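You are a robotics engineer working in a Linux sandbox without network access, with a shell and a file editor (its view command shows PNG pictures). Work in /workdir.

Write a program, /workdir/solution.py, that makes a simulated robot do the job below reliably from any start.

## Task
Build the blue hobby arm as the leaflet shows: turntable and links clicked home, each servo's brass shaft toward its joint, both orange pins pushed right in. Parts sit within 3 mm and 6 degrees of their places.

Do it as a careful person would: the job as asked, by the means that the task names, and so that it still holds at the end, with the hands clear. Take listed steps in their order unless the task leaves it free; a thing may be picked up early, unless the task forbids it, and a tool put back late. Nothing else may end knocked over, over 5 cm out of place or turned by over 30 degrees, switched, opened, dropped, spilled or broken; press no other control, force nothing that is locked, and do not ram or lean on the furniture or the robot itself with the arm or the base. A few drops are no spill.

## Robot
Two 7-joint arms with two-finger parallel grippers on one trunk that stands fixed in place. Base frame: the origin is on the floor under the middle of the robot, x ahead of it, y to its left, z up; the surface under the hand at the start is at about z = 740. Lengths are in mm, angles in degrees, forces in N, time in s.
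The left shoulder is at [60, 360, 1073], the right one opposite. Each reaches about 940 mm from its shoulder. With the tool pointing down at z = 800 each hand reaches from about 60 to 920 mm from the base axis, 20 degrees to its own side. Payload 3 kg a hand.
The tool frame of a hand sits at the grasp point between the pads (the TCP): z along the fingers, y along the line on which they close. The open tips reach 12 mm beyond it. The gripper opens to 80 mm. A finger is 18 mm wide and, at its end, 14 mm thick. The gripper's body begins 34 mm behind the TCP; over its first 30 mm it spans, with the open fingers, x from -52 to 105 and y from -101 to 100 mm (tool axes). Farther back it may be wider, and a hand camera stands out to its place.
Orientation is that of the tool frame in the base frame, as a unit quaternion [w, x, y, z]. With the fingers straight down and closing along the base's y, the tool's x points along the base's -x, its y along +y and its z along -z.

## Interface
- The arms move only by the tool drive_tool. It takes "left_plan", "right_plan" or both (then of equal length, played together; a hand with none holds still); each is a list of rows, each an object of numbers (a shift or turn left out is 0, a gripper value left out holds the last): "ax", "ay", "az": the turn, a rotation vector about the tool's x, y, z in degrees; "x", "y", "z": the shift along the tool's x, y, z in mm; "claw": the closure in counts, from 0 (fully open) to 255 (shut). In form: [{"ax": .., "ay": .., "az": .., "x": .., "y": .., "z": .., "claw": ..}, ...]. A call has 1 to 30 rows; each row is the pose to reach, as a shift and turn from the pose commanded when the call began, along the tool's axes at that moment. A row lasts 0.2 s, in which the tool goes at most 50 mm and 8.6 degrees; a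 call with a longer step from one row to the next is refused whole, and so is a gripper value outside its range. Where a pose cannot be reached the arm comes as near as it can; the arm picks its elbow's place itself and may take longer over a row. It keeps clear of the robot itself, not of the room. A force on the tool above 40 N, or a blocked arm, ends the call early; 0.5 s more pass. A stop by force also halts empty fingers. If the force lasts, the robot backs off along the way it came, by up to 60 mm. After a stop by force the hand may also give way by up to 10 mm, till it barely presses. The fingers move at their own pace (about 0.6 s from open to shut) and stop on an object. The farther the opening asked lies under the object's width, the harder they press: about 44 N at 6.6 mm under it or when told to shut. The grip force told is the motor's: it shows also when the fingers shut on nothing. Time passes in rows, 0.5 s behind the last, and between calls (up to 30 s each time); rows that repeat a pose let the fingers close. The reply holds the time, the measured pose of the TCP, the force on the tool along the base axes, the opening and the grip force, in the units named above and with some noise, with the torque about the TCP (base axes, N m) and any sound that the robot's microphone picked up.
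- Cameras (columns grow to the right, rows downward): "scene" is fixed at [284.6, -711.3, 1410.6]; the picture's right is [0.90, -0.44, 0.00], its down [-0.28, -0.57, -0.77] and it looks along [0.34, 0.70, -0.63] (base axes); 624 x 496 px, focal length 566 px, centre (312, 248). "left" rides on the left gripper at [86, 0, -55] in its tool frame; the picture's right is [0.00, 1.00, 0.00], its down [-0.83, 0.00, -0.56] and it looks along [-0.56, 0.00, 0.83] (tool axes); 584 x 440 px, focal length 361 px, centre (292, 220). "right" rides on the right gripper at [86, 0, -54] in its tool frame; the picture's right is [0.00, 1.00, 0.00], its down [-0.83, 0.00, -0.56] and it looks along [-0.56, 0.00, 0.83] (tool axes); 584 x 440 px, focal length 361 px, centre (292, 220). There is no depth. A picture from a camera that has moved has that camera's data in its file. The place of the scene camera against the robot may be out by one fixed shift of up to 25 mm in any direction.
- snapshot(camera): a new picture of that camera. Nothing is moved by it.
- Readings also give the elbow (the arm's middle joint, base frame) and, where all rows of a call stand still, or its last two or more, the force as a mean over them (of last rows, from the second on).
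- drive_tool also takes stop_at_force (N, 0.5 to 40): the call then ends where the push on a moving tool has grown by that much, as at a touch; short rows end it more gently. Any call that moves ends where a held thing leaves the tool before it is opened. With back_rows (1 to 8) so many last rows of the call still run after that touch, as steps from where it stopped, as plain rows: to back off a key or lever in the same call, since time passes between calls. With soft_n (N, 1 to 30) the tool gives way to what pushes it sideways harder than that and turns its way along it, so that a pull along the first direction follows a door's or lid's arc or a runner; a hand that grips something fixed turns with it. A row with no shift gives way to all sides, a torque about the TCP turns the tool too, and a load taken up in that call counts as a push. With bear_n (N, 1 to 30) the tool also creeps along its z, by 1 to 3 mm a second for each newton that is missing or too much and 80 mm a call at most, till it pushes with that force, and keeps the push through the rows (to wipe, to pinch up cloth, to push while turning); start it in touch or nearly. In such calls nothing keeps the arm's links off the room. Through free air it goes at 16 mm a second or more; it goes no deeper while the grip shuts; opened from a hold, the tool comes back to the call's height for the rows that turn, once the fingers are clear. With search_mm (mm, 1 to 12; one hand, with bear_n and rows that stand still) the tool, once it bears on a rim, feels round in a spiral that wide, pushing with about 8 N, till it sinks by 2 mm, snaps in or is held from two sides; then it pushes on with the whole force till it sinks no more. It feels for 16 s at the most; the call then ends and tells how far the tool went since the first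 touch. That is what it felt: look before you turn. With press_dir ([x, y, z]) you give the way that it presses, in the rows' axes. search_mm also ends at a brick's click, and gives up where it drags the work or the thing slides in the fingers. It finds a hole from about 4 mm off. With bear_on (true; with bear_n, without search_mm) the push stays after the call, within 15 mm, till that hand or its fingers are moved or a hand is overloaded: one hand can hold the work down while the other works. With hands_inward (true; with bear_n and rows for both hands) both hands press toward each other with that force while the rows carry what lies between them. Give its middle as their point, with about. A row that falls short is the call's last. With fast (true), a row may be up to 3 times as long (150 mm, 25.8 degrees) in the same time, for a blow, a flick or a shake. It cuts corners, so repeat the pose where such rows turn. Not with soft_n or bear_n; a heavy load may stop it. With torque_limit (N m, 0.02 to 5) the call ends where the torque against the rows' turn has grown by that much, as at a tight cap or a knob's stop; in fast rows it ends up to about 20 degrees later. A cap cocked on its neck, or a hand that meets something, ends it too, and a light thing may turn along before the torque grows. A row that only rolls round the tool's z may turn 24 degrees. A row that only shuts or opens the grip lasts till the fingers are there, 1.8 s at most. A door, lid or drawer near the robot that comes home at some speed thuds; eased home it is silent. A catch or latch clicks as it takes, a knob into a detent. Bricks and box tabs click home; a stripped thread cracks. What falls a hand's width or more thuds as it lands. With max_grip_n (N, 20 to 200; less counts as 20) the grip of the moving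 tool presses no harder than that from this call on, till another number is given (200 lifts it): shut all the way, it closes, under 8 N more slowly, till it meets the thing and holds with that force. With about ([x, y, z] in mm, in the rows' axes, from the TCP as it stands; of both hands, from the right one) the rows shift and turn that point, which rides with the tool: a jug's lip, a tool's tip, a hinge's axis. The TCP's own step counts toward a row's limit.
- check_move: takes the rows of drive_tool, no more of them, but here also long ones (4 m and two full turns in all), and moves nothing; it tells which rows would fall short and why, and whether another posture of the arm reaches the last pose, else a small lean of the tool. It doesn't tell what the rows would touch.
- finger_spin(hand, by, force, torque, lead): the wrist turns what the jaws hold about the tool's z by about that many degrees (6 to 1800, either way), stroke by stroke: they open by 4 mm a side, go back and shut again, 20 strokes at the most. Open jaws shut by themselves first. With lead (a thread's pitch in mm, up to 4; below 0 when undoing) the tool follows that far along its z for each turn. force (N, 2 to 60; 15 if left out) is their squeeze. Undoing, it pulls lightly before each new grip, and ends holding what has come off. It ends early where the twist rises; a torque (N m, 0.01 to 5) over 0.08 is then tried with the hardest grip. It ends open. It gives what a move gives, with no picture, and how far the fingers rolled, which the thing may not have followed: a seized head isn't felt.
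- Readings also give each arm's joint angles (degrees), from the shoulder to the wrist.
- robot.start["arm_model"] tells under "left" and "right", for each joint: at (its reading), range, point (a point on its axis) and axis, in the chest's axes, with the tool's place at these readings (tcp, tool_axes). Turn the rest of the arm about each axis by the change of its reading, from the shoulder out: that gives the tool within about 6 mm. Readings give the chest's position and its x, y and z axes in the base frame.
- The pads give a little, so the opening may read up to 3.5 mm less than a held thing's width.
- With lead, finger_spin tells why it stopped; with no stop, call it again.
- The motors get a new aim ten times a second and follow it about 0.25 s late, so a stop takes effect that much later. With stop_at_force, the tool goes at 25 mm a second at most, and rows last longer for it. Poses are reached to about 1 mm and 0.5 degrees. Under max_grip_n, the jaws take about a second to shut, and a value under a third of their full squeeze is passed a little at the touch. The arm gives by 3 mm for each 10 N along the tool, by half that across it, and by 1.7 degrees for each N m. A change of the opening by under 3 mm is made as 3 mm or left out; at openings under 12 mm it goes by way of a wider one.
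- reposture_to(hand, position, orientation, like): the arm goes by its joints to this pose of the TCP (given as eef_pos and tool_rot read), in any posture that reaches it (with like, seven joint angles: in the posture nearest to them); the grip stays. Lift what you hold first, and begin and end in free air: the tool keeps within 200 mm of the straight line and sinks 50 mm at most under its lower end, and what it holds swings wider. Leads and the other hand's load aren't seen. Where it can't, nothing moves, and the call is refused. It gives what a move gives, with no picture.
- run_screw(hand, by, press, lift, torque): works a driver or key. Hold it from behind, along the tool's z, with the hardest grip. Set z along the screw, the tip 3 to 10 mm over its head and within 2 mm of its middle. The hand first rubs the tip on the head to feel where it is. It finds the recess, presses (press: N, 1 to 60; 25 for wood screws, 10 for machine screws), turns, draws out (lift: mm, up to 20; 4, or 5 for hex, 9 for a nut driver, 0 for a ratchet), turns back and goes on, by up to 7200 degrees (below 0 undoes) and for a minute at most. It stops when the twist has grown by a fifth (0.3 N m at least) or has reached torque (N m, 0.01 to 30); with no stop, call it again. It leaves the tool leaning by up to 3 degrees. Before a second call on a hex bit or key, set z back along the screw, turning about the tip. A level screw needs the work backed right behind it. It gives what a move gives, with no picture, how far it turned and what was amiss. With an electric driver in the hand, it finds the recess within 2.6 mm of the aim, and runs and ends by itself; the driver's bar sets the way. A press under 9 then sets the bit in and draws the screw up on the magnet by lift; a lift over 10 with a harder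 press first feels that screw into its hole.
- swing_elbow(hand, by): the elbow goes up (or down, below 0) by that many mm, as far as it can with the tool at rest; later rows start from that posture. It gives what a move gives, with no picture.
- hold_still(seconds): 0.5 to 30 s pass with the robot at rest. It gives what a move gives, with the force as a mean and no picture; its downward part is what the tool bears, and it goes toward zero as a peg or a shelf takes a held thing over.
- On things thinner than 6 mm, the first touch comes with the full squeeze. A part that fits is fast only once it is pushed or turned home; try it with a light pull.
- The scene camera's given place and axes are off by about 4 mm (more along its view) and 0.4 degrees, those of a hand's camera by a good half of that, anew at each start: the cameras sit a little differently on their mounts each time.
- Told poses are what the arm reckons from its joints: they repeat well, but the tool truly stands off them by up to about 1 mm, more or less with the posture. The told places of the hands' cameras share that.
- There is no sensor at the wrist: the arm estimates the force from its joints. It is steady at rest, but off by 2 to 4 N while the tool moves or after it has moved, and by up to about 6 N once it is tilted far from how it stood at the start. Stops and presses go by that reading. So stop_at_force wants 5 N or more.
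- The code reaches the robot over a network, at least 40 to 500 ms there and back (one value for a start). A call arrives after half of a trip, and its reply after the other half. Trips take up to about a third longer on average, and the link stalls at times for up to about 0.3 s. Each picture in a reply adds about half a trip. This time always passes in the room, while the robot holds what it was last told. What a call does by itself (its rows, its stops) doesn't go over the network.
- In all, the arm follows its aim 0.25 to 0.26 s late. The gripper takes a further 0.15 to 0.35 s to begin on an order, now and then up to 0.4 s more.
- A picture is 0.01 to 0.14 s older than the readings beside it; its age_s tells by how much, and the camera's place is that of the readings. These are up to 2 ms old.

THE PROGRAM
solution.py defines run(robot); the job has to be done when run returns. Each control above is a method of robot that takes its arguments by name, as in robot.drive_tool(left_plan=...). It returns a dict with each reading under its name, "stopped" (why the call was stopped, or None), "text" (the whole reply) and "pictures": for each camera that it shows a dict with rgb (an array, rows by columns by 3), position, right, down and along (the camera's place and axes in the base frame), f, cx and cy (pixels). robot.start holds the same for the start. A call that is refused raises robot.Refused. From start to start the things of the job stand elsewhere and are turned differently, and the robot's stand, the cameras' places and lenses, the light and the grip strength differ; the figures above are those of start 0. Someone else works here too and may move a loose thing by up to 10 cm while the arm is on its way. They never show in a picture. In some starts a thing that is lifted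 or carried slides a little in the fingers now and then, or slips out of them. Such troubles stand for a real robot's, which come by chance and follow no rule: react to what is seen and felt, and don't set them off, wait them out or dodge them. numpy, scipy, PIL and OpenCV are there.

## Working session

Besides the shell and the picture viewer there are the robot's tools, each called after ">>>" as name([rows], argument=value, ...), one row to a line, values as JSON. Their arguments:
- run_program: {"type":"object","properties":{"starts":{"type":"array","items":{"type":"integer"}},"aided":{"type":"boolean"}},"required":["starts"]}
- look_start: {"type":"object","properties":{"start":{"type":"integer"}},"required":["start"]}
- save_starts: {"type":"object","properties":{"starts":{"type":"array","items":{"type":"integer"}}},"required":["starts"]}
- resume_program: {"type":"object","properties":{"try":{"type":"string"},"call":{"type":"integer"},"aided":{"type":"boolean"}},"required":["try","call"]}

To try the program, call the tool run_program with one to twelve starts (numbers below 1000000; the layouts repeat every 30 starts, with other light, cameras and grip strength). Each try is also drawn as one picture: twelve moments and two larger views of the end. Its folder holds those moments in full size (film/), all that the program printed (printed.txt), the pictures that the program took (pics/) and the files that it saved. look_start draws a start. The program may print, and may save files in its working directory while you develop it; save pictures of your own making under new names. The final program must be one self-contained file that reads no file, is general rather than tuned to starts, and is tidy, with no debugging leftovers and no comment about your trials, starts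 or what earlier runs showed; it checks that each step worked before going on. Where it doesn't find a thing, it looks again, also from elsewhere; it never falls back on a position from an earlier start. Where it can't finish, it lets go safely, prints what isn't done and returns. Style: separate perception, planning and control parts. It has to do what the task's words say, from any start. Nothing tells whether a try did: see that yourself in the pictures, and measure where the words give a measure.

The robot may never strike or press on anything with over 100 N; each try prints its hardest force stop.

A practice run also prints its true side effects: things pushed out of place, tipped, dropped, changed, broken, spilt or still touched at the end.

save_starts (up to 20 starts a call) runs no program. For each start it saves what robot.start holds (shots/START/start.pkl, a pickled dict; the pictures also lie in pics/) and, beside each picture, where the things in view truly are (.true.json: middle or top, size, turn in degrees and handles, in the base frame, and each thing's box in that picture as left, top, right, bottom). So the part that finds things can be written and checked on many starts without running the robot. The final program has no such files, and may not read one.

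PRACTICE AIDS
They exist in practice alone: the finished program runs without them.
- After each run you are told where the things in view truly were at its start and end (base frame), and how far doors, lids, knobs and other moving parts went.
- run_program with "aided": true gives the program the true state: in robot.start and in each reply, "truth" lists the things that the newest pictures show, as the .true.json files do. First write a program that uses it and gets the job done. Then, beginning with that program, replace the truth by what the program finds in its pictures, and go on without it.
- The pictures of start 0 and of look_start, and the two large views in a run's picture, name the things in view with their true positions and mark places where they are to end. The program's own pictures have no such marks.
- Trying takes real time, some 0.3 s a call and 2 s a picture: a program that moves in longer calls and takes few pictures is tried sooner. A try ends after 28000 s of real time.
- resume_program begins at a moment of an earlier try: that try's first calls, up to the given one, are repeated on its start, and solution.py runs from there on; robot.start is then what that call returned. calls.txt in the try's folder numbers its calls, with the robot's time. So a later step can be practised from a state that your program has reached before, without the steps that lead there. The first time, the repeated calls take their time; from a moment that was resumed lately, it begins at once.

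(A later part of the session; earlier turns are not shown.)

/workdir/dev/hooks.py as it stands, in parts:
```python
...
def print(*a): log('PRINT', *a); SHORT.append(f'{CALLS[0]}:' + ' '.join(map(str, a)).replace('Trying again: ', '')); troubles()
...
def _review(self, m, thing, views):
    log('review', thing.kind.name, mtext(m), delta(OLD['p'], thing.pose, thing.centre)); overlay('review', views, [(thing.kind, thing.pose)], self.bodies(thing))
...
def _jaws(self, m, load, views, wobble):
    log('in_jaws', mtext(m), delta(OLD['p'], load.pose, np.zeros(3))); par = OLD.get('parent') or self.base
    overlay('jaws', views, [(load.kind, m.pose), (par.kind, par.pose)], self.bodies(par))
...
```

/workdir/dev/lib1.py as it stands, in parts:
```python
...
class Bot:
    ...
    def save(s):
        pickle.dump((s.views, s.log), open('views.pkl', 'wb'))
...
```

```bash
cd /workdir && cat src/ff_scene.py src/g_arm.py
```

```text
def spreads(millimetres, degrees):
    return np.array([millimetres] * 3 + [math.radians(degrees)] * 3)


ARM_WOBBLE, NO_WOBBLE = spreads(0.8, 0.25), spreads(0.08, 0.04)


def find_base(views):
    """The base, with its screws across the robot's line of sight, or None."""
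    field = Field(views, [BLUE], [], (300, -500, TABLE), np.array([1000, 400, TABLE + 30]), 2.5)
    guesses = [shift(guess[:3, 3]) @ turn(Z, -90) for guess in field.candidates(BASE, True)]
    matches = [Match(BASE, guess, views, [], reach=5, wobble=spreads(2, 0.4)) for guess in guesses]
    best = max(matches, key=lambda match: match.merit, default=None)
    return Thing(BASE, best.pose) if best and best.is_sound else None


def misplacement(step, seat, where):
    """How far a part stands out of its seat, how far it is off to the side, and by what angle it is turned."""
    kind = step.kind
    local = inverse(seat) @ where @ kind.symmetries
    local = local[angle_between(local, np.eye(4)).argmin()]
    offset = apply(local, kind.shape.centre) - kind.shape.centre
    angle = angle_between(local, np.eye(4)) if len(kind.symmetries) == 1 else np.degrees(np.arccos(min(local[2, 2], 1)))
    return -offset @ step.way, np.linalg.norm(np.cross(offset, step.way)), angle


class Scene:
    """What is known of the table: the things on it, the part that each step has built in, and the clutter."""

    EXPECTED = (LEAFLET, LEAFLET, TURNTABLE, LINK_STAND, FINGER_STAND, UPPER_ARM, FOREARM, PALM, FINGER, FINGER,
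                LARGE_SERVO, SMALL_SERVO, RING, MOTOR, PIN, PIN)

    def __init__(self, base, views):
        self.base, self.things, self.built, self.clutter = base, [base], {}, None
        self.good = 0.78 * evidence(calibrate(base, views))[0]

    def bodies(self, *without):
        return [thing.body for thing in self.things if thing not in without]

    def loose(self, kind=None):
        return [thing for thing in self.things
                if thing not in self.built.values() and thing.kind.sites and kind in (None, thing.kind)]

    def part(self, kind):
        return next(thing for thing in [self.base, *self.built.values()] if thing.kind is kind)

    def parent(self, step):
        return self.part(step.parent)

    def seat(self, step):
        return self.parent(step).pose @ step.seat

    def straightening(self, kind):
        """The move that takes back the turn which a built part has within the play of its socket."""
        seat = self.seat(next(step for step in STEPS if step.kind is kind))
        x, y = (inverse(seat) @ self.part(kind).pose)[:2, 0]
        return seat @ turn(Z, -math.degrees(math.atan2(y, x))) @ inverse(seat)

    def missing(self):
        kinds = list(self.EXPECTED)
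        for thing in self.things[1:]:
            kinds.remove(thing.kind)
        return kinds

    def search(self, kind, views, area=None):
        """Adds a thing of the kind that the views show in the area, if there is one, and returns it."""
        middle = self.base.centre[:2]
        whole = middle + (((100, -950), (420, 350)) if kind is LEAFLET else ((-400, -480), (300, 290)))
        low, high = whole if area is None else np.clip(area, *whole)
        match = locate(kind, views, self.bodies(), low, high, self.good)
        if match:
            self.things.append(Thing(kind, match.pose))
            if self.clutter:
                self.clutter.explain(self.things[-1].body)
        return match and self.things[-1]

    def map_clutter(self, views):
        middle = self.base.centre[:2]
        self.clutter = Clutter(views, self.bodies(), middle - (420, 720), middle + (320, 300))

    def review(self, thing, views):
        """Corrects the pose of a loose thing, which may also be the other way round, from close
        views. Returns the match, or None if they do not show it there."""
        kind, bodies = thing.kind, self.bodies(thing)
        twins = kind.half_turns if kind in (LARGE_SERVO, SMALL_SERVO) else []
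        guesses = [thing.pose @ twin for twin in [np.eye(4), *twins]]
        best = max((Match(kind, guess, views, bodies, slack=spreads(1.2, 2), wobble=ARM_WOBBLE) for guess in guesses),
                   key=lambda match: match.merit)
        if not best.is_sound:
            return None
        thing.pose = best.pose
        return best

    def anchor(self, parent, views, bodies):
        """Corrects the views' cameras by where they show a built part."""
        slack = spreads(*{BASE: (0.02, 0.02), PALM: (0.6, 2)}.get(parent.kind, (0.6, 0.7)))
        match = Match(parent.kind, parent.pose, views, self.bodies(parent) + bodies, slack=slack, wobble=ARM_WOBBLE)
        parent.pose = match.pose
        for view in views:
            view.correct(match.pose @ inverse(match.as_seen(view)))
        return match

    def in_jaws(self, load, views, wobble):
        """Corrects where the load sits in the hand of the first view, also if it has slid. Returns the match."""
        kind, tool = load.kind, views[0].tool
        axes, lever = tool[:3, :3], apply(tool, load.centre) - tool[:3, 3]
        rates = np.block([[axes, np.cross(axes.T, lever).T], [np.zeros((3, 3)), axes]])
        slack = rates @ np.diag([2, 0.5, 2, *np.radians([1, 4, 1])]) ** 2 @ rates.T
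        slides = [np.eye(4)] + [shift(x, 0, z) @ turn(Y, angle) for angle in (0, -10, 10, -22, 22)
                                for x, z in [(0, 0), *circle(6, 6)]][1:]
        best = None
        for slide in slides:
            match = Match(kind, tool @ slide @ load.pose, views, self.bodies(), slack=slack, wobble=wobble)
            best = match if best is None or match.merit > best.merit else best
            if best.support > self.good or not best.lines:
                break
        if best.is_sound:
            load.pose = inverse(tool) @ best.as_seen(views[0])
        return best

    def standing_out(self, step, part, views):
        """Corrects the pose of a part that was put in. Returns how far it stands out of its seat, or None if the
        views do not show it in it."""
        self.anchor(self.parent(step), views, [])
        seat = self.seat(step)
        home, way = pose(part.pose[:3, :3], seat[:3, 3]), seat[:3, :3] @ step.way
        guesses = [part.pose] + [shift(-out * way) @ home for out in (0, 3, 6, 9)]
        match = max((Match(part.kind, guess, views, self.bodies(part), slack=spreads(2, 3), wobble=NO_WOBBLE)
                     for guess in guesses), key=lambda match: match.merit)
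        if not match.is_sound:
            return None
        part.pose = match.pose
        out, aside, angle = misplacement(step, seat, part.pose)
        return out if aside < 2.5 and angle < (5 if out < 1 else 9) else None


# ============================================================== PLANNING

HANDS = ("left", "right")
SIDE = {"left": 1, "right": -1}
DOWNWARD = np.diag([-1.0, 1.0, -1.0])


def other(hand):
    return "left" if hand == "right" else "right"


class Arm:
    """The kinematics of one arm. Joint angles are in radians."""

    BALL_RADII = np.array([95, 85, 75, 75, 75, 70, 65, 65, 65, 62, 55, 55, 52], float)

    def __init__(self, start, hand):
        model, chest = start["arm_model"][hand], np.array(start["chest position"])
        self.hand = hand
        self.home = np.radians(model["at"])
        self.low, self.high = np.radians(model["range"]).T
        self.high[5] = min(self.high[5], math.radians(140))
        self.points, self.axes = np.array(model["point"]) + chest, unit(model["axis"])
        self.tool = pose(Rotation.from_matrix(np.array(model["tool_axes"]).T).as_matrix(), model["tcp"] + chest)
        self.skews = np.cross(np.eye(3), self.axes[:, None])
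        self.samples, self.sample_tools = self.sample_postures()
        self.index = cKDTree(self.features(self.sample_tools))

    def forward(self, joints):
        """The tool's poses, and a point and the axis of every joint."""
        turns = np.atleast_2d(joints) - self.home
        count = len(turns)
        spin, place = np.broadcast_to(np.eye(3), (count, 3, 3)), np.zeros((count, 3))
        points, axes = np.empty((count, 7, 3)), np.empty((count, 7, 3))
        for i, skew in enumerate(self.skews):
            points[:, i], axes[:, i] = spin @ self.points[i] + place, spin @ self.axes[i]
            angle = turns[:, i, None, None]
            spin = spin @ (np.eye(3) + np.sin(angle) * skew + (1 - np.cos(angle)) * (skew @ skew))
            place = points[:, i] - spin @ self.points[i]
        moves = np.tile(np.eye(4), (count, 1, 1))
        moves[:, :3, :3], moves[:, :3, 3] = spin, place
        return moves @ self.tool, points, axes

    def balls(self, joints):
        """The centres of balls that cover the links up to the wrist."""
        tools, points, axes = self.forward(joints)
        shoulder, upper, elbow, wrist = points[:, 0], points[:, 2], points[:, 3], points[:, 5]
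        centres = [shoulder - 170 * Z, shoulder]
        centres += [shoulder + share * (upper - shoulder) for share in (0.4, 0.8)]
        centres += [elbow + share * (wrist - elbow) for share in (0, 0.2, 0.4, 0.6, 0.8, 1)]
        centres += [wrist + side * axes[:, 5] for side in (-65, 65)]
        return np.stack(centres + [(wrist + tools[:, :3, 3] - 207 * tools[:, :3, 2]) / 2], 1)

    def sample_postures(self):
        """Postures with the elbow up and the hand over the table, as seeds for solve."""
        reach = np.radians([[-95, -60, -75, 30, -150, -25, 0], [95, 85, 75, 165, 150, 130, 0]])
        joints = np.random.default_rng(0).uniform(*reach, (60000, 7))
        tools = self.forward(joints)[0]
        inside = ((tools[:, :3, 3] > (200, -700, TABLE - 40)) & (tools[:, :3, 3] < (1000, 700, TABLE + 520))).all(1)
        keep = inside & (tools[:, 2, 2] < 0.6)
        return joints[keep], tools[keep]

    @staticmethod
    def features(tools):
        return np.hstack([tools[:, :3, 3] / 250, tools[:, :3, 2]])

    def strain(self, joints):
        """How awkward postures are: near a limit, stretched out or with the elbow swung out."""
        share = (2 * joints - self.low - self.high) / (self.high - self.low)
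        stretch = np.maximum(math.radians(60) - joints[..., 3], 0)
        return 1.5 * (share ** 8).sum(-1) + 0.3 * joints[..., 2] ** 2 + 0.08 * joints[..., 4] ** 2 + 3 * stretch ** 2

    def solve(self, goals, seeds, ease=True, margin=6):
        """Joint angles that reach the goals, and whether they do."""
        joints = np.broadcast_to(seeds, (len(goals), 7)).copy()
        low, high = self.low + math.radians(margin), self.high - math.radians(margin)
        for rounds_left in range(26 if ease else 12, -1, -1):
            tools, points, axes = self.forward(joints)
            spin = Rotation.from_matrix(goals[:, :3, :3] @ np.swapaxes(tools[:, :3, :3], 1, 2)).as_rotvec()
            error = np.hstack([(goals[:, :3, 3] - tools[:, :3, 3]) / 300, spin])
            size = np.linalg.norm(error, axis=1)
            if not rounds_left:
                return joints, size < 0.003
            error *= np.minimum(1, 0.5 / (size + 1e-9))[:, None]
            rates = np.concatenate([np.cross(axes, tools[:, None, :3, 3] - points) / 300, axes], 2)
            pull = np.zeros_like(joints)
            if ease and rounds_left > 5:
                pull = -0.5 * ((2 * joints - low - high) / (high - low)) ** 7 - joints * (0, 0, 0.12, 0, 0.03, 0, 0)
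            jacobian = np.swapaxes(rates, 1, 2)
            wanted = error[..., None] - jacobian @ pull[..., None]
            step = pull + (rates @ np.linalg.solve(jacobian @ rates + 3e-4 * np.eye(6), wanted))[..., 0]
            joints = np.clip(joints + step, low, high)

    def postures(self, goals, near, count=2):
        """Several tries at each goal: joint angles (goals x tries x 7) and costs (inf: not reached)."""
        nearest = self.index.query(self.features(goals), count)[1]
        seeds, tools = self.samples[nearest], self.sample_tools[nearest]
        wanted = np.swapaxes(tools[..., :3, :2], -1, -2) @ goals[:, None, :3, :1]
        roll = np.arctan2(wanted[..., 1, 0], wanted[..., 0, 0]) * np.sign(self.axes[6] @ self.tool[:3, 2])
        middle = (self.low[6] + self.high[6]) / 2
        seeds[..., 6] = (roll - middle + np.pi) % (2 * np.pi) + middle - np.pi
        seeds = np.concatenate([seeds, np.tile(near, (len(goals), 1, 1))], 1)
        joints, reached = self.solve(np.repeat(goals, count + 1, 0), seeds.reshape(-1, 7))
        cost = np.where(reached, self.strain(joints) + 0.04 * np.abs(joints - near).sum(1), np.inf)
        return joints.reshape(len(goals), -1, 7), cost.reshape(len(goals), -1)


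class Space:
    """All that a hand has to keep clear of: the table, shaped things, clutter and balls."""

    def __init__(self, bodies, clutter=None, balls=()):
        self.bodies, self.clutter, self.balls = bodies, clutter, balls

    def plus(self, *bodies):
        return Space(self.bodies + list(bodies), self.clutter, self.balls)

    def beside(self, arm, joints, opening):
        """This space with an arm standing in it."""
        tool, balls = arm.forward(joints)[0][0], zip(arm.balls(joints)[0], Arm.BALL_RADII)
        return Space(self.bodies + [(hand_shape(round(opening)), tool)], self.clutter, [*self.balls, *balls])

    def gaps(self, frames, points, limit):
        """How far the points, carried by each of the frames, are from anything."""
        middle = (points.min(0) + points.max(0)) / 2
        reach = np.linalg.norm(points - middle, axis=1).max() + limit
        centres = apply(frames, middle[None])[:, 0]
        placed_points = apply(frames.astype(np.float32), points)
        gaps = np.minimum(placed_points[..., 2] - TABLE, limit)
        if self.clutter:
            gaps = np.minimum(gaps, self.clutter.gap(placed_points))
        for shape, where in self.bodies:
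            local = apply(inverse(where), centres)
            near = np.linalg.norm(local - np.clip(local, shape.low, shape.high), axis=1) < reach
            if near.any():
                local = apply((inverse(where) @ frames[near]).astype(np.float32), points)
                gaps[near] = np.minimum(gaps[near], shape.gap(local, limit))
        for centre, radius in self.balls:
            near = np.linalg.norm(centres - centre, axis=1) < reach + radius
            gaps[near] = np.minimum(gaps[near], np.linalg.norm(placed_points[near] - centre, axis=2) - radius)
        return gaps

    def hidden(self, eye, points):
        """Which of the points the eye cannot see."""
        hidden, ways = np.zeros(len(points), bool), unit(points - eye)
        for shape, where in self.bodies:
            if np.linalg.norm(np.cross(apply(where, shape.centre) - eye, ways), axis=1).min() < shape.radius:
                hidden |= shape.hits(apply(inverse(where), eye), apply(inverse(where), points))[0] < 1
        return hidden

    def hand_room(self, tools, opening, enough=8):
        """The spare room round a hand at each pose; below 0 it touches something."""
        points, needs = hand_points(round(opening))
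        batches = np.array_split(tools, len(tools) // 150 + 1)
        return np.concatenate([(self.gaps(batch, points, enough + 8) - needs).min(1) for batch in batches])

    def part_room(self, poses, kind, enough=8):
        points = np.vstack([kind.skin[0][::3], kind.shape.creases[0][::3]]).astype(np.float32)
        return self.gaps(poses, points, enough).min(1)

    def arm_room(self, arm, joints):
        centres = arm.balls(joints)[:, 4:].reshape(-1, 3).astype(np.float32)
        gaps = self.gaps(np.eye(4)[None], centres, 110)[0].reshape(-1, len(Arm.BALL_RADII) - 4)
        return (gaps - Arm.BALL_RADII[4:]).min(1) - 10


class Mover:
    """Plans the moves of one arm through a space, with its opening and its load, which may be off by the doubt."""

    def __init__(self, arm, space, joints, opening, load=None, doubt=0):
        self.arm, self.space, self.joints, self.opening = arm, space, joints, opening
        self.load, self.doubt = load, doubt

    def room(self, tools, enough=14):
        room = self.space.hand_room(tools, self.opening, enough)
        if self.load:
            round_load = self.space.part_room(tools @ self.load.pose, self.load.kind, enough + self.doubt)
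            room = np.minimum(room, round_load - self.doubt)
        return room

    def postures(self, goals):
        """The best posture at each goal that keeps the arm clear, and its cost."""
        joints, costs = self.arm.postures(goals, self.joints)
        reached = np.isfinite(costs)
        if reached.any():
            costs[reached] += np.where(self.space.arm_room(self.arm, joints[reached]) < 0, np.inf, 0)
        best = np.arange(len(goals)), costs.argmin(1)
        return joints[best], costs[best]

    def is_free(self, start, end, margin):
        """Whether the joints can turn straight from one posture to another with a margin. Close to its
        ends, the way needs no more room than they have."""
        length = np.abs(end - start) @ (700, 700, 550, 550, 330, 300, 130)
        shares = np.linspace(0, 1, int(length / (10 + margin)) + 3)
        joints = start + (end - start) * shares[:, None]
        room = np.minimum(self.room(self.arm.forward(joints)[0]), self.space.arm_room(self.arm, joints) + 10)
        allowed = np.minimum(room[0] + 0.05 * length * shares, room[-1] + 0.05 * length * (1 - shares)) - 0.5
        return bool((room >= np.minimum(allowed, margin)).all())

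    def by_ways(self, joints, extra):
        """Postures near one with the hand raised or drawn back, or shifted by some extra offsets."""
        tool = self.arm.forward(joints)[0][0]
        back = unit(self.arm.points[0] - tool[:3, 3]) * (1, 1, 0)
        offsets = [70 * Z, 150 * Z, 240 * Z + 60 * back, 100 * Z + 140 * back, 40 * Z - 80 * tool[:3, 2],
                   280 * Z + 200 * back, *extra]
        goals = np.array([shift(offset) @ tool for offset in offsets])
        found, reached = self.arm.solve(goals, joints, margin=2)
        return [*found[reached], np.concatenate([self.arm.home[:4], joints[4:]]),
                np.concatenate([self.arm.home[:6], joints[6:]])]

    def path(self, goal, margin=12, extra=()):
        """Postures that lead to the goal through free air, or None."""
        if self.is_free(self.joints, goal, margin):
            return [goal]
        vias = np.array(self.by_ways(self.joints, extra) + self.by_ways(goal, extra) + [self.arm.home])
        clear = (self.room(self.arm.forward(vias)[0]) > margin) & (self.space.arm_room(self.arm, vias) > margin - 10)
        nodes = np.vstack([self.joints, goal, vias[clear]])
        lengths = np.abs(nodes[:, None] - nodes) @ (2, 2, 1, 1.5, 0.5, 0.5, 0.3) + 0.5
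        lengths[0, 1] = lengths[1, 0] = np.inf
        checked = set()
        for _ in range(150):
            before = dijkstra(lengths, indices=0, return_predecessors=True)[1]
            if before[1] < 0:
                break
            route = [1]
            while route[0]:
                route.insert(0, before[route[0]])
            for a, b in sorted(zip(route, route[1:]), key=min):
                if (a, b) not in checked and not self.is_free(nodes[a], nodes[b], margin):
                    lengths[a, b] = lengths[b, a] = np.inf
                    break
                checked.add((a, b))
            else:
                return list(nodes[route[1:]])
        return None

    def tight_path(self, goal):
        """Like path, but with less room to spare and more ways tried."""
        mover = Mover(self.arm, self.space, self.joints, self.opening, self.load, self.doubt / 4)
        return mover.path(goal, 5, np.vstack([50 * sphere(18)[:12], 130 * sphere(18)[:11]]))

    def stages(self, start, end):
        """The way between two postures, cut so that the tool goes nearly straight in each stage."""
        track = self.arm.forward(np.linspace(start, end, 17))[0][:, :3, 3]
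        aside = np.linalg.norm(track - np.linspace(track[0], track[-1], 17), axis=1).max()
        if aside < 110 and track[:, 2].min() > min(track[0, 2], track[-1, 2]) - 30:
            return [end]
        middle = (start + end) / 2
        return self.stages(start, middle) + self.stages(middle, end)
```

```bash
cd /workdir && cat dev/hooks.py dev/mk.sh dev/lg2.sh dev/w.sh dev/off.py dev/ed.py; ls runs | tail -30
```

```text
# ---------------------------------------------------------------- dev hooks
import pickle, time, os, traceback, builtins
from PIL import Image
KINDS = {k.name: k for k in list(globals().values()) if isinstance(k, Kind)}
LOG = open('log.txt', 'w'); CALLS = [0]; T0 = time.time(); SHORT = []; NPIC = [0]; BUILDER = [None]
np.set_printoptions(precision=2, suppress=True, linewidth=200)
def log(*a): builtins.print(f'[{CALLS[0]} {time.time()-T0:.0f}s]', *a, file=LOG, flush=True)
def print(*a): log('PRINT', *a); SHORT.append(f'{CALLS[0]}:' + ' '.join(map(str, a)).replace('Trying again: ', '')); troubles()
NTROUBLE = [0]; MAX_TROUBLES = 99
def troubles():
    NTROUBLE[0] += 1
    if NTROUBLE[0] >= MAX_TROUBLES: raise KeyboardInterrupt
def tilt(T): return round(math.degrees(math.acos(np.clip(-T[2, 2], -1, 1))))
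def wrap(cls, name, after=None, before=None):
    f = getattr(cls, name)
    def g(self, *a, **k):
        if before: before(self, *a, **k)
        r = f(self, *a, **k)
        if after: after(self, r, *a, **k)
        return r
    setattr(cls, name, g)
def _call(self, r, control, **k):
    CALLS[0] += 1
    if control == 'snapshot': return
    h = k.get('hand') or ('left' if 'left_plan' in k else 'right')
    extra = [l for l in r['text'].split('\n') if not l.startswith(('time_s', 'left', 'right', 'chest'))]
    if control == 'drive_tool' or extra or r['stopped']:
        log('   ', control[:5], h[0], {a: b for a, b in k.items() if a in ('stop_at_force', 'bear_n', 'search_mm')}, r[h + '_eef_pos'], 'F', r[h + '_ft_force'], 'w', r[h + '_grip_width'], '|'.join(extra).replace('the force on the tool changed by as much as was asked','TOUCH').replace('the commanded pose is now the measured one','')[:260])
wrap(Machine, 'call', _call)
def overlay(name, views, items, bodies):
    ims = []
    for v in views:
        im = cv2.resize((255 * (v.rgb / 255.) ** 0.8).astype(np.uint8), None, fx=1.5, fy=1.5, interpolation=cv2.INTER_CUBIC)
        for (kind, where), col in zip(items, ((255, 0, 0), (0, 255, 0), (255, 255, 0))):
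            p, _ = v.lines(kind.shape, where, bodies + [(k.shape, w) for k, w in items if w is not where])
            for u, w in ((v.project(apply(where, p))[0] + .5) * 1.5 - .5): cv2.circle(im, (round(u), round(w)), 0, col, -1)
        ims.append(im[::-1, ::-1])
    if ims: Image.fromarray(np.hstack(ims)).save(f'o{CALLS[0]:03d}_{name}.jpg', quality=88)
def mtext(m): return 'None' if m is None else f'sup {m.support:.2f} {[round(float(s.support()),2) for s in m.sightings]} like {m.likeness:.2f} n {m.lines} wob {[np.abs(s.wobble[:3]).max().round(1).item() for s in m.sightings]}'
def delta(a, b, c): return (step_between(a, b, c) * [1, 1, 1, 57.3, 57.3, 57.3]).round(1).tolist()
OLD = {}
def _review(self, m, thing, views):
    log('review', thing.kind.name, mtext(m), delta(OLD['p'], thing.pose, thing.centre)); overlay('review', views, [(thing.kind, thing.pose)], self.bodies(thing))
wrap(Scene, 'review', _review, lambda self, thing, views: OLD.update(p=thing.pose))
wrap(Scene, 'anchor', lambda self, m, parent, views, bodies: (log('anchor', parent.kind.name, mtext(m), delta(OLD['p'], parent.pose, parent.centre)), OLD.update(parent=parent)), lambda self, parent, *a: OLD.update(p=parent.pose))
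def _jaws(self, m, load, views, wobble):
    log('in_jaws', mtext(m), delta(OLD['p'], load.pose, np.zeros(3))); par = OLD.get('parent') or self.base
    overlay('jaws', views, [(load.kind, m.pose), (par.kind, par.pose)], self.bodies(par))
wrap(Scene, 'in_jaws', _jaws, lambda self, load, *a: OLD.update(p=load.pose))
wrap(Scene, 'search', lambda self, t, kind, *a: log('search', kind.name, t and ((t.centre - self.base.centre).round(), t.pose[2, :3])))
_mis = misplacement
def misplacement(step, seat, where):
    r = _mis(step, seat, where); log('misplacement out/aside/angle', np.array(r)); return r
def _measure(self, out, step, part, views):
    par = self.parent(step); overlay('measure', views, [(part.kind, part.pose), (par.kind, par.pose)], self.bodies(par, part))
    if out is None: log('NOT SEEN IN SEAT')
wrap(Scene, 'standing_out', _measure)
def acc(a): return f'{a.arm.hand} grip {a.grip.tool[:3,3].round()} w{a.grip.width}{" ROUGH"*a.grip.is_rough} tilt {tilt(a.tool)} open {a.opening} cost {a.cost:.1f}+{a.extra:.1f} at {a.tool[:3,3].round(1)}'
wrap(Handler, 'grasp', None, lambda self, thing, pick, views: log('GRASP', thing.kind.name, acc(pick)))
wrap(Fitter, 'fit', None, lambda self, step, f: log('FIT', step.kind.name, acc(f)))
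wrap(Builder, 'line_up', lambda self, g, *a: log('goal', (shift(self.machine.rigs[self.holder].offset) @ g)[:3, 3].round(1)))
wrap(Builder, 'press', None, lambda self, step, part, f: log('PRESS', step.kind.name))
wrap(Builder, 'click_again', None, lambda self: (log('CLICK AGAIN'), SHORT.append('RECLICK')))
wrap(Builder, 'poke', lambda self, t, hand, *a: log('poke', hand, None if t is None else (tilt(t), t[:3, 3].round(1))))
wrap(Handler, 'lay_down', None, lambda self: (log('LAY DOWN'), SHORT.append('lay ' + self.load.kind.name)))
wrap(Handler, 'hand_over', None, lambda self, h: (log('HANDOVER', acc(h.taker), h.where[:3, 3].round()), SHORT.append('handover')))
def state(b):
    sc = b.scene
    return dict(start={k: v for k, v in b.machine.robot.start.items() if k not in ('truth',)}, rigs={h: r.__dict__ for h, r in b.machine.rigs.items()},
                things=[(t.kind.name, t.pose) for t in sc.things], built={STEPS.index(s): sc.things.index(t) for s, t in sc.built.items()}, good=sc.good, readings={k: v for k, v in b.machine.readings.items() if k not in ('pictures', 'truth')},
                load=b.load and (b.holder, b.load.kind.name, b.load.pose, b.grip.width, b.grip.is_rough), in_the_way=[sc.things.index(t) for t in b.in_the_way if t in sc.things], last_seen={k.name: v for k, v in b.last_seen.items()})
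def checkpoint(b, *a, **k):
    st = state(b); st['start'] = OLD.setdefault('start', {k: v for k, v in st['start'].items() if k != 'pictures'}); st['clutter'] = OLD['clutter']
    pickle.dump(st, open(f'cp{CALLS[0]:03d}.pkl', 'wb')); log('CHECKPOINT')
def _survey(self, views):
    c = dict(self.scene.clutter.__dict__); c['distance'] = np.minimum(c['distance'], 1e4).astype(np.float16)
    pickle.dump(c, open('clutter.pkl', 'wb')); OLD['clutter'] = os.path.abspath('clutter.pkl'); checkpoint(self)
    log('base', self.scene.base.pose[:3, 3], 'good', self.scene.good, 'missing', [k.name for k in self.scene.missing()], 'views', len(views))
    if SAVE_VIEWS: pickle.dump([(v.rgb, v.focal, v.centre, v.told_tool, v.opening, [h for h in HANDS if self.machine.rigs[h] is v.rig][0]) for v in views], open('views.pkl', 'wb'))
wrap(Observer, 'survey', _survey)
wrap(Builder, 'advance', None, checkpoint)
wrap(Builder, 'crowded', lambda self, r: log('crowded', [t.kind.name for t in r]))
def restore(b, path):
    import glob
    st = pickle.load(open(path, 'rb')); sc = b.scene = Scene.__new__(Scene); b.unseen = None
    sc.things = [Thing(KINDS[n], p) for n, p in st['things']]; sc.base = sc.things[0]; sc.built = {STEPS[s]: sc.things[i] for s, i in (st['built'].items() if isinstance(st['built'], dict) else enumerate(st['built'][1:]))}; sc.good = st['good']
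    cl = st['clutter'] if os.path.exists(st['clutter']) else os.path.join(os.path.dirname(path), 'clutter.pkl')
    sc.clutter = Clutter.__new__(Clutter); sc.clutter.__dict__ = pickle.load(open(cl, 'rb')); sc.clutter.distance = sc.clutter.distance.astype(np.float32)
    OLD['clutter'], OLD['start'] = os.path.abspath(cl), st['start']
    for h in HANDS: b.machine.rigs[h].__dict__ = st['rigs'][h]
    if st['load']: b.take(st['load'][0], KINDS[st['load'][1]], Grip(inverse(st['load'][2]), st['load'][3], 0, *st['load'][4:]))
    b.in_the_way = [sc.things[i] for i in st.get('in_the_way', [])]
    b.last_seen = {KINDS[n]: v for n, v in st['last_seen'].items()}
    return st
_run = run
def run(robot):
    try:
        if RESUME:
            st = pickle.load(open(RESUME, 'rb')); CALLS[0] = int(os.path.basename(RESUME)[2:-4])
            b = Builder.__new__(Builder); now = dict(robot.start)
            class R:
                start = {**st['start'], **now, 'arm_model': st['start']['arm_model'], 'chest position': st['start']['chest position'],
                         'pictures': {h: dict(right=X, down=Y, along=Z, position=X) for h in HANDS}}
                def __getattr__(self, n): return getattr(robot, n)
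            Builder.__init__(b, R()); restore(b, RESUME)
            EXPERIMENT(b) if EXPERIMENT else (b.assemble(), b.withdraw())
        elif ONLY_SURVEY: Builder(robot).survey()
        else: _run(robot)
    except KeyboardInterrupt: pass
    except Exception:
        log(traceback.format_exc()); SHORT.append(traceback.format_exc()[-200:])
    builtins.print(f'{CALLS[0]} calls {time.time()-T0:.0f}s;', '; '.join(SHORT)[-900:])
RESUME = EXPERIMENT = None; ONLY_SURVEY = SAVE_VIEWS = False
wrap(Scene, 'straightening', lambda self, m, kind: log('straighten', round(math.degrees(math.atan2(m[1, 0], m[0, 0])), 1)))
def _creep(self, r, hand, goal, way, limit, unloaded):
    off = (goal - self.tool(hand))[:3, 3]; log('CREEP', f'{off @ way:.1f}/{np.linalg.norm(across(off, way)):.1f}', (self.force(hand) - unloaded).round(1).tolist(), 'snap' * r[1])
wrap(Machine, 'creep', _creep)
#!/bin/bash
# usage: mk.sh [python lines appended]
cd /workdir; cat src/*.py dev/hooks.py > solution.py; for l in "$@"; do echo "$l" >> solution.py; done; python3 -m py_compile solution.py && wc -l solution.py
#!/bin/bash
# very compact log of a run folder
d=$(ls -d /workdir/runs/$1* | tail -1); echo $d
python3 - "$d/log.txt" <<'PY'
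import sys,re
out=[];last=''
for l in open(sys.argv[1]):
    m=re.match(r'\[(\d+) \d+s\]\s*(.*)',l.strip())
    if not m: out.append(l.strip()); continue
    n,t=m.groups(); t=re.sub(r'\s+',' ',t)
    if t.startswith(('GRASP','HANDOVER','FIT')):
        k=re.match(r'(\w+) (.*?) ?(left|right) grip (\[.*?\]) (w\S+)( ROUGH)? tilt (\d+)',t); out.append(('\n' if k[1]=='GRASP' else '')+f'{n} {k[1][:4]} {k[2]} {k[3][0]}{k[7]}{k[6] or ""}')
    elif t.startswith(('PRINT','LAY','CLICK','NOT SEEN','crowded','base','PRESS')): out.append(f'{n} '+t[:110].replace('PRINT Trying again:','!!') if not t.startswith('PRESS') else 'press')
    elif t.startswith('misplacement'): v=[float(x) for x in t[t.index('[')+1:-1].split()]; out.append('(%.1f %.1f %.1f)'%tuple(v))
    elif t.startswith(('review','in_jaws','anchor')):
        s=re.search(r'sup (\S+)',t)
        if not s or float(s[1])<0.6: out.append(f'{n} '+t[:70])
    elif 'heard' in t or 'stopped' in t:
        f=re.search(r'F (\[.*?\])',t)[1]; out.append(f'{n} '+('STOP' if 'stopped' in t else '')+(t[t.index('heard'):][7:30] if 'heard' in t else '')+f.replace(', ',' '))
    elif t.startswith('straighten'): out.append(t)
    elif t.startswith('CREEP'): out.append('c'+t[6:].replace(', ',' '))
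    elif t.startswith('poke') and 'None' in t: out.append('nopoke')
    elif t.startswith('search') and (int(n)>70 or 'None' in t): out.append(f'{n} '+t[:90].replace('array',''))
print(' | '.join(out).replace('| \n','\n'))
PY
#!/bin/bash
# w.sh RUN from to : compact window of a log
d=$(ls -d /workdir/runs/$1* | tail -1)
awk -F'[][ ]' -v a=$2 -v b=$3 '$2>=a && $2<=b' $d/log.txt | grep -v CHECK | tr -s ' ' | sed -e 's/ [0-9]*s\]/]/' -e "s/{'stop_at_force': \([0-9]*\)}/s\1/" -e 's/misplacement out.aside.angle/mis/' -e 's/-0\.0\b/0/g; s/\.0\b//g; s/, / /g; s/drive //; s/ {} / /; s/ F \[/ [/; s/ *$//' -e 's/; the commanded.*//' | cut -c1-150 | paste -sd'|' | fold -w 6000
"""Offline builder restored from a checkpoint."""
from common import *
load_src(globals())
_cwd=os.getcwd(); os.makedirs('/tmp/off',exist_ok=True); os.chdir('/tmp/off')
exec(open('/workdir/dev/hooks.py').read()); os.chdir(_cwd)
print=builtins.print
def log(*a): builtins.print(*a)
def builder(path):
    st=pickle.load(open(path,'rb'))
    class R:
        start={**st['start'],**st['readings'],'arm_model':st['start']['arm_model'],'chest position':st['start']['chest position'],'pictures':{h:dict(right=X,down=Y,along=Z,position=X) for h in HANDS}}
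    b=Builder(R()); restore(b,path); return b
def sub(path, old, new):
    s=open(path).read(); assert s.count(old)==1, (path, old, s.count(old)); open(path,'w').write(s.replace(old,new))
def between(path, a, b, new):
    s=open(path).read(); i=s.index(a); j=s.index(b,i) if b else len(s); open(path,'w').write(s[:i]+new+s[j:])
020_start25
021_start25
022_start25
023_start25
024_start25
025_start25
026_start25
027_start25
028_start25
029_start25
030_start25
031_start25
032_start25
033_start2
033_start6
034_start1
034_start4
034_start5
034_start7
035_start5
036_start5
037_start5
038_start10
038_start11
038_start13
038_start14
038_start16
038_start17
038_start18
038_start8
```

```bash
cd /workdir && dev/w.sh 038_start13 1070 1135 | cut -c1-5000; echo; echo ======; dev/w.sh 038_start17 236 280 | cut -c1-4000; ls runs/038_start13/o1[01]*
```

```text
[1073] review gripper finger sup 0.70 [0.7] like 1.00 n 212 wob [0.1] [-0.2 -0.2 0.3 -0.3 1 0]|[1073] mis [-162.02 145.47 179.61]|[1073] GRASP gripper finger left grip [-0. 0. 12.] w13 tilt 0 open 27 cost 0.6+1.4 at [ 462.6 -253.1 753.7]|[1076] l [329.8 579.9 1130.2] [-1.4 2.5 -2.6] w 26.9|[1080] review gripper finger sup 0.71 [0.7 0.73] like 1.00 n 433 wob [0.4 0.4] [0.1 0.3 -0.1 0.1 0.4 0]|[1081] l [462.9 -252 785.9] [-1.1 1.5 -0.1] w 26.9|[1082] l s7 [462.7 -252.3 753.3] [-1.4 2.9 -2.6] w 26.9|[1083] l [462.7 -252.3 753.2] [-1.5 1.9 -1.9] w 12.3|[1084] l s15 [462.4 -252.4 813.2] [-3.4 1 -1.7] w 12.3|[1084] HANDOVER right grip [39. 0. 20.] w4 tilt 30 open 18 cost 0.3+0.2 at [ 581.9 -200. 921.7] [386. 21. 886.]|[1087] r [330.3 -579.5 1129.9] [-0.3 -0.7 -0.7] w 16|[1090] in_jaws sup 0.67 [0.68 0.66] like 0.94 n 152 wob [0.3 1] [0.5 0 -1 -0.6 8.3 -0.4]|[1090] PRINT Trying again: the gripper finger has slid in the jaws.|[1090] HANDOVER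 right grip [39. 0. 20.] w4 tilt 20 open 18 cost 0.2+0.2 at [ 581.9 -199.6 921.8] [389. 21. 879.]|[1093] r [330.4 -579.4 1129.8] [0.3 0 -0.6] w 16|[1096] in_jaws sup 0.58 [0.44 0.65] like 0.98 n 226 wob [0.1 0.6] [3.2 -0.1 -3.6 0.9 -8.7 0.6]|[1096] PRINT Trying again: the gripper finger has slid in the jaws.|[1096] HANDOVER right grip [40. 0. 20.] w4 tilt 50 open 18 cost 0.5+0.2 at [ 581.9 -200.7 921.1] [395. 26. 879.]|[1099] r [330.5 -579.9 1130.2] [-1 0.1 -0.7] w 16|[1102] in_jaws sup 0.61 [0.55 0.65] like 1.00 n 147 wob [0.1 0.6] [-3.6 -0.1 4.2 -0.2 -0.8 0]|[1102] PRINT Trying again: the gripper finger has slid in the jaws.|[1102] HANDOVER right grip [40. 0. 19.] w4 tilt 60 open 18 cost 0.6+0.2 at [ 581.9 -200.9 920.7] [403. 26. 890.]|[1105] r [330.8 -579.5 1129.6] [-0.1 -0.7 -0.6] w 16|[1108] in_jaws sup 0.59 [0.51 0.64] like 0.96 n 220 wob [0.2 1.2] [3.9 -0.4 -3.7 -0.9 6 0.2]|[1108] PRINT Trying again: the gripper finger has slid in the jaws.|[1108] HANDOVER right grip [43. 1. 18.] w15.5 tilt 90 open 30 cost 1+0.2 at [ 582.8 -204.1 919.1] [394. 28. 965.]|[1111] r [330.4 -579.9 1129.7] [-0.3 -0.9 0.1] w 28|[1115] in_jaws sup 0.54 [0.44 0.58] like 0.98 n 157 wob [0.2 0.3] [-5.4 -0.1 2.3 0.2 -3.3 -0.7]|[1115] PRINT Trying again: the gripper finger has slid in the jaws.|[1115] HANDOVER right grip [44. -0. 18.] w15.5 tilt 90 open 30 cost 1.1+0.2 at [ 581.4 -204.2 919.1] [399. 26. 886.]|[1119] r [330.5 -579.4 1130.3] [1.6 -1.1 0.2] w 28|[1123] in_jaws sup 0.57 [0.49 0.6] like 0.99 n 193 wob [0.5 0.5] [-1.7 0.7 0.6 0.3 -1.4 -0.1]|[1124] r [428.8 -42.2 914.8] [4.4 -2.4 0.1] w 28|[1125] r s7 [411.3 -18.8 901.6] [3.5 -1.1 -1.2] w 28|[1126] r [411.3 -19 901.6] [3.2 -1.9 -0.9] w 15.4|[1127] l [391 17.3 878.5] [-1.2 1.8 -0.4] w 25.2|[1128] l s12 [421.3 56.5 901.5] [-1.8 2.3 -2]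 w 25.2|[1128] FIT gripper finger right grip [44. -0. 18.] w15.5 tilt 90 open 30 cost 1.1+0.2 at [ 581.4 -204.2 919.1]

======
[236] anchor base sup 0.80 [0.76 0.89] like 0.90 n 514 wob [0.4 0.1] [0 0 0 0 0 0]|[236] mis [0.4 0.06 0.33]|[239] review large servo sup 0.75 [0.75] like 0.92 n 185 wob [0.2] [-0.2 0.3 0.1 43.5 -172 0.2]|[239] mis [-36.25 100.95 178.41]|[239] GRASP large servo left grip [ 1. 0. 12.] w34 tilt 18 open 48 cost 0.3+0.4 at [807.8 86.1 768.3]|[240] l [778.8 86.1 813.3] [0.4 -1.1 1.5] w 47.7|[243] review large servo sup 0.69 [0.69 0.7] like 0.82 n 439 wob [0.4 0.4] [0.4 0 -0.2 44.3 -174.4 -0.2]|[243] PRINT Trying again: the large servo lies otherwise than it seemed.|[247] review large servo sup 0.79 [0.79] like 0.93 n 179 wob [0.1] [-0.2 0.1 0.1 44.4 -174.3 -0.1]|[247] mis [-36.12 100.81 178.36]|[247] GRASP large servo left grip [ 1. 0. 12.] w34 tilt 17 open 48 cost 0.3+0.4 at [807.6 86.2 768.4]|[248] l [779.3 86.2 813.5] [0.5 -1.4 2] w 47.7|[252] review large servo sup 0.71 [0.71 0.71] like 0.85 n 433 wob [0.2 0.3] [0.2 0 -0.2 -44.3 174.3 0]|[252] PRINT Trying again: the large servo lies otherwise than it seemed.|[256] review large servo sup 0.79 [0.79] like 0.93 n 179 wob [0.1] [-0.1 -0.1 0 44.3 -174.4 0]|[256] mis [-36.01 100.66 178.37]|[256] GRASP large servo left grip [ 1. 0. 12.] w34 tilt 18 open 48 cost 0.3+0.4 at [807.5 86. 768.5]|[257] l [778.6 86.1 813.6] [1.1 -1.5 1.3] w 47.7|[261] review large servo sup 0.70 [0.72 0.67] like 0.85 n 422 wob [0.1 0.1] [0.1 -0.1 -0.1 -44.4 174.4 -0.1]|[261] PRINT Trying again: the large servo lies otherwise than it seemed.|[265] review large servo sup 0.80 [0.8] like 0.93 n 179 wob [0.1] [-0.1 0.1 0.2 44.4 -174.4 0.1]|[265] mis [-36.14 100.71 178.35]|[265] GRASP large servo left grip [ 1. 0. 12.] w34 tilt 18 open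 48 cost 0.3+0.4 at [807.6 86. 768.4]|[266] l [779.1 85.7 814] [1.4 -1.7 0.9] w 47.7|[270] review large servo sup 0.70 [0.71 0.69] like 0.85 n 432 wob [0.2 0.3] [0.1 -0.1 0 -44.2 174.5 0]|[270] PRINT Trying again: the large servo lies otherwise than it seemed.|[274] review large servo sup 0.72 [0.72] like 0.94 n 230 wob [0.2] [0.3 0.3 0 -0.1 0 -0.1]|[274] mis [-36.07 100.99 104.46]|[274] GRASP large servo left grip [ 0. 2. 32.] w20 tilt 10 open 34 cost 0.4+0.2 at [808.2 88.8 771.8]|[275] l [778.7 85.6 813.9] [0.8 -1 1.4] w 33.8|[278] review large servo sup 0.74 [0.7 0.79] like 0.86 n 430 wob [0.3 0.5] [0 0.1 0.3 0.7 -2.1 0.2]|[279] l [806.8 94.9 804.6] [-0.5 -1.1 0] w 33.8|[280] l s7 [807.4 88.4 772.9] [-0.1 0.5 1.3] w 33.8
runs/038_start13/o1001_measure.jpg
runs/038_start13/o1005_review.jpg
runs/038_start13/o1008_review.jpg
runs/038_start13/o1019_jaws.jpg
runs/038_start13/o102_review.jpg
runs/038_start13/o1052_measure.jpg
runs/038_start13/o1054_review.jpg
runs/038_start13/o1057_review.jpg
runs/038_start13/o1073_review.jpg
runs/038_start13/o1080_review.jpg
runs/038_start13/o1090_jaws.jpg
runs/038_start13/o1096_jaws.jpg
runs/038_start13/o1102_jaws.jpg
runs/038_start13/o1108_jaws.jpg
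runs/038_start13/o1115_jaws.jpg
runs/038_start13/o111_jaws.jpg
runs/038_start13/o1123_jaws.jpg
runs/038_start13/o1137_jaws.jpg
runs/038_start13/o1140_jaws.jpg
runs/038_start13/o1173_measure.jpg
runs/038_start13/o1179_measure.jpg
runs/038_start13/o1186_measure.jpg
runs/038_start13/o1191_measure.jpg
runs/038_start13/o1195_measure.jpg
runs/038_start13/o1199_measure.jpg
```

```bash
cd /workdir && python3 -c "
from PIL import Image
import numpy as np
ims=[Image.open(f'runs/038_start13/o{n}_jaws.jpg') for n in (1090,1096,1102)]
print(ims[0].size)
Image.fromarray(np.vstack([np.array(i) for i in ims])).save('m.png')
ims=[Image.open(f'runs/038_start17/o{n}_review.jpg') for n in (243,278)]
Image.fromarray(np.vstack([np.array(i) for i in ims])).save('m2.png')
"; cat src/e_fit.py
```

```text
(1752, 660)


# How the pictures show each colour of the kit.
SHOWN_AS = {BLUE: (BLUE,), NAVY: (NAVY, BLACK), BLACK: (BLACK,), ORANGE: (ORANGE,), GREY: (GREY, WHITE, BLACK),
            WHITE: (WHITE, GREY), METAL: (WHITE, GREY), BRASS: (BRASS, ORANGE, WOOD)}
VIEW_WOBBLE = np.array([0.35] * 3 + [math.radians(0.12)] * 3)
FREE = np.array([30.0] * 3 + [0.5] * 3)
ON_TABLE = np.array([30, 30, 0.02, 1e-4, 1e-4, 0.5])


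class Sighting:
    """The lines of a thing in one view. The view may be off by a little: its wobble."""

    def __init__(self, view, kind, where, bodies):
        self.view, self.shape, self.wobble = view, kind.shape, np.zeros(6)
        self.points, self.tangents = view.lines(kind.shape, where, bodies)

    def match(self, where, reach):
        """Finds the picture's edges within reach (pixels) of the lines."""
        centre = apply(where, self.shape.centre)
        seen_at = nudged(where, self.wobble, centre)
        points = apply(seen_at, self.points)
        pixels, normals, gain = self.view.normals(points, self.tangents @ seen_at[:3, :3].T)
        self.rates = np.hstack([gain, np.cross(points - centre, gain)])
        self.misses, self.contrast = self.view.edges_near(pixels, normals, reach)
        self.offsets = self.misses + self.rates @ self.wobble
        self.tolerance = np.maximum(0.35 * np.linalg.norm(gain, axis=1), 0.8)

    def equations(self, step, reach, wobble):
        """The robust normal equations for a step of the thing, with the wobble worked out."""
        self.misses = self.offsets - self.rates @ (step + self.wobble)
        weights = np.clip((self.contrast - 2) / 14, 0, 1) / (1 + (self.misses / (0.25 * reach)) ** 2) ** 2
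        weighted = self.rates.T * (weights / (0.3 * reach + 0.4) ** 2)
        normal, right = weighted @ self.rates, weighted @ self.offsets
        yielding = np.linalg.inv(normal + np.diag(wobble ** -2))
        self.wobble = yielding @ (right - normal @ step)
        return normal - normal @ yielding @ normal, right - normal @ yielding @ right

    def support(self):
        """The share of the lines that lie on an edge."""
        return np.mean(np.clip((self.contrast - 2) / 4, 0, 1) * np.exp(-(self.misses / self.tolerance) ** 2))


def sightings(kind, where, views, bodies):
    found = [Sighting(view, kind, where, bodies) for view in views]
    return [sighting for sighting in found if len(sighting.points) >= 12]


def refine(kind, guess, views, bodies, slack=None, reach=3.0, wobble=VIEW_WOBBLE,
           shares=(1, 0.7, 0.5, 0.35, 0.2, 0)):
    """The pose that lays a thing's lines on the pictures' edges, and its sightings.
    The slack is how far the guess may be off (six spreads or their covariance), the reach is in mm."""
    slack = (ON_TABLE if kind.upright else FREE) if slack is None else slack
    stiffness = np.diag(slack ** -2.0) if slack.ndim == 1 else np.linalg.inv(slack)
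    where, seen, moved = guess, [], np.inf
    for share in shares:
        centre = apply(where, kind.shape.centre)
        if moved > 1.2:
            seen, moved = sightings(kind, where, views, bodies), 0
        if not seen:
            return guess, []
        reaches = [max(share * reach * s.view.focal / np.linalg.norm(centre - s.view.eye), 1.5) for s in seen]
        for sighting, pixels in zip(seen, reaches):
            sighting.match(where, pixels)
        step, back = np.zeros(6), step_between(where, guess, centre)
        for ease in (3, 1.5, 1):
            normals, rights = zip(*[s.equations(step, ease * pixels, wobble) for s, pixels in zip(seen, reaches)])
            step = np.linalg.solve(sum(normals) + stiffness, sum(rights) + stiffness @ back)
        where = nudged(where, step, centre)
        moved += np.linalg.norm(step[:3]) + np.linalg.norm(step[3:]) * kind.shape.radius
    return where, seen


def evidence(seen):
    """The share of the lines in some sightings that fits, and their count."""
    counts = [len(sighting.points) for sighting in seen]
    return sum(sighting.support() * count for sighting, count in zip(seen, counts)) / max(sum(counts), 1), sum(counts)


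def likeness(kind, where, views, bodies):
    """How much of a thing's visible surface has the right colour in the pictures; small patches count for more."""
    points, normals, colours = kind.patches
    right, seen = np.zeros(len(points)), np.zeros(len(points))
    for view in views:
        facing = (unit(apply(inverse(where), view.eye) - points) * normals).sum(1)
        telling = (facing > 0.2) & ((colours != METAL) | (normals @ where[2, :3] > 0.6))
        telling[telling] = view.shows(kind.shape, where, points[telling], bodies)
        shown = view.at(view.colours, view.project(apply(where, points))[0])
        fits = sum((colours == colour) & np.isin(shown, SHOWN_AS[colour]) for colour in set(colours))
        right, seen = right + telling * facing * fits, seen + telling * facing
    right, seen = np.bincount(colours, right), np.bincount(colours, seen) + 1e-9
    return float(np.average(right / seen, weights=np.sqrt(seen)))


def calibrate(base, views):
    """Finds how the cameras sit and how far the arms' readings are off, from views of the base."""
    rigs = list(dict.fromkeys(view.rig for view in views))
    rig_slack = np.array([2, 2, 4] + [math.radians(0.25)] * 3 + [0.6] * 3)
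    stiffness = np.diag(np.concatenate([ON_TABLE] + [rig_slack] * len(rigs)) ** -2.0)
    for reach in (5, 4, 3, 2.5, 2, 1.5, 1, 0.6, 0):
        seen, maps, reaches = sightings(BASE, base.pose, views, []), [], []
        for sighting in seen:
            view, first = sighting.view, 6 + 9 * rigs.index(sighting.view.rig)
            axes, lever = view.camera[:3, :3], base.centre - view.eye
            rates = np.eye(6, len(stiffness))
            rates[:3, first:first + 9] = np.hstack([-axes, -np.cross(axes.T, lever).T, np.eye(3)])
            rates[3:, first + 3:first + 6] = -axes
            maps.append(rates)
            reaches.append(max(reach * view.focal / np.linalg.norm(lever), 2))
            sighting.match(base.pose, reaches[-1])
        back = np.concatenate([np.zeros(6)] + [
            [*step_between(inverse(rig.told_mount), inverse(rig.mount), np.zeros(3)), *-rig.offset] for rig in rigs])
        step = np.zeros(len(stiffness))
        for ease in (3, 1.5, 1):
            normal, right = stiffness.copy(), stiffness @ back
            for sighting, rates, pixels in zip(seen, maps, reaches):
                own_normal, own_right = sighting.equations(rates @ step, ease * pixels, VIEW_WOBBLE)
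                normal, right = normal + rates.T @ own_normal @ rates, right + rates.T @ own_right
            step = np.linalg.solve(normal, right)
        base.pose = nudged(base.pose, step[:6], base.centre)
        for rig, change in zip(rigs, step[6:].reshape(-1, 9)):
            rig.mount, rig.offset = rig.mount @ nudged(np.eye(4), change[:6], np.zeros(3)), rig.offset + change[6:]
        for view in views:
            view.settle()
    return seen
```

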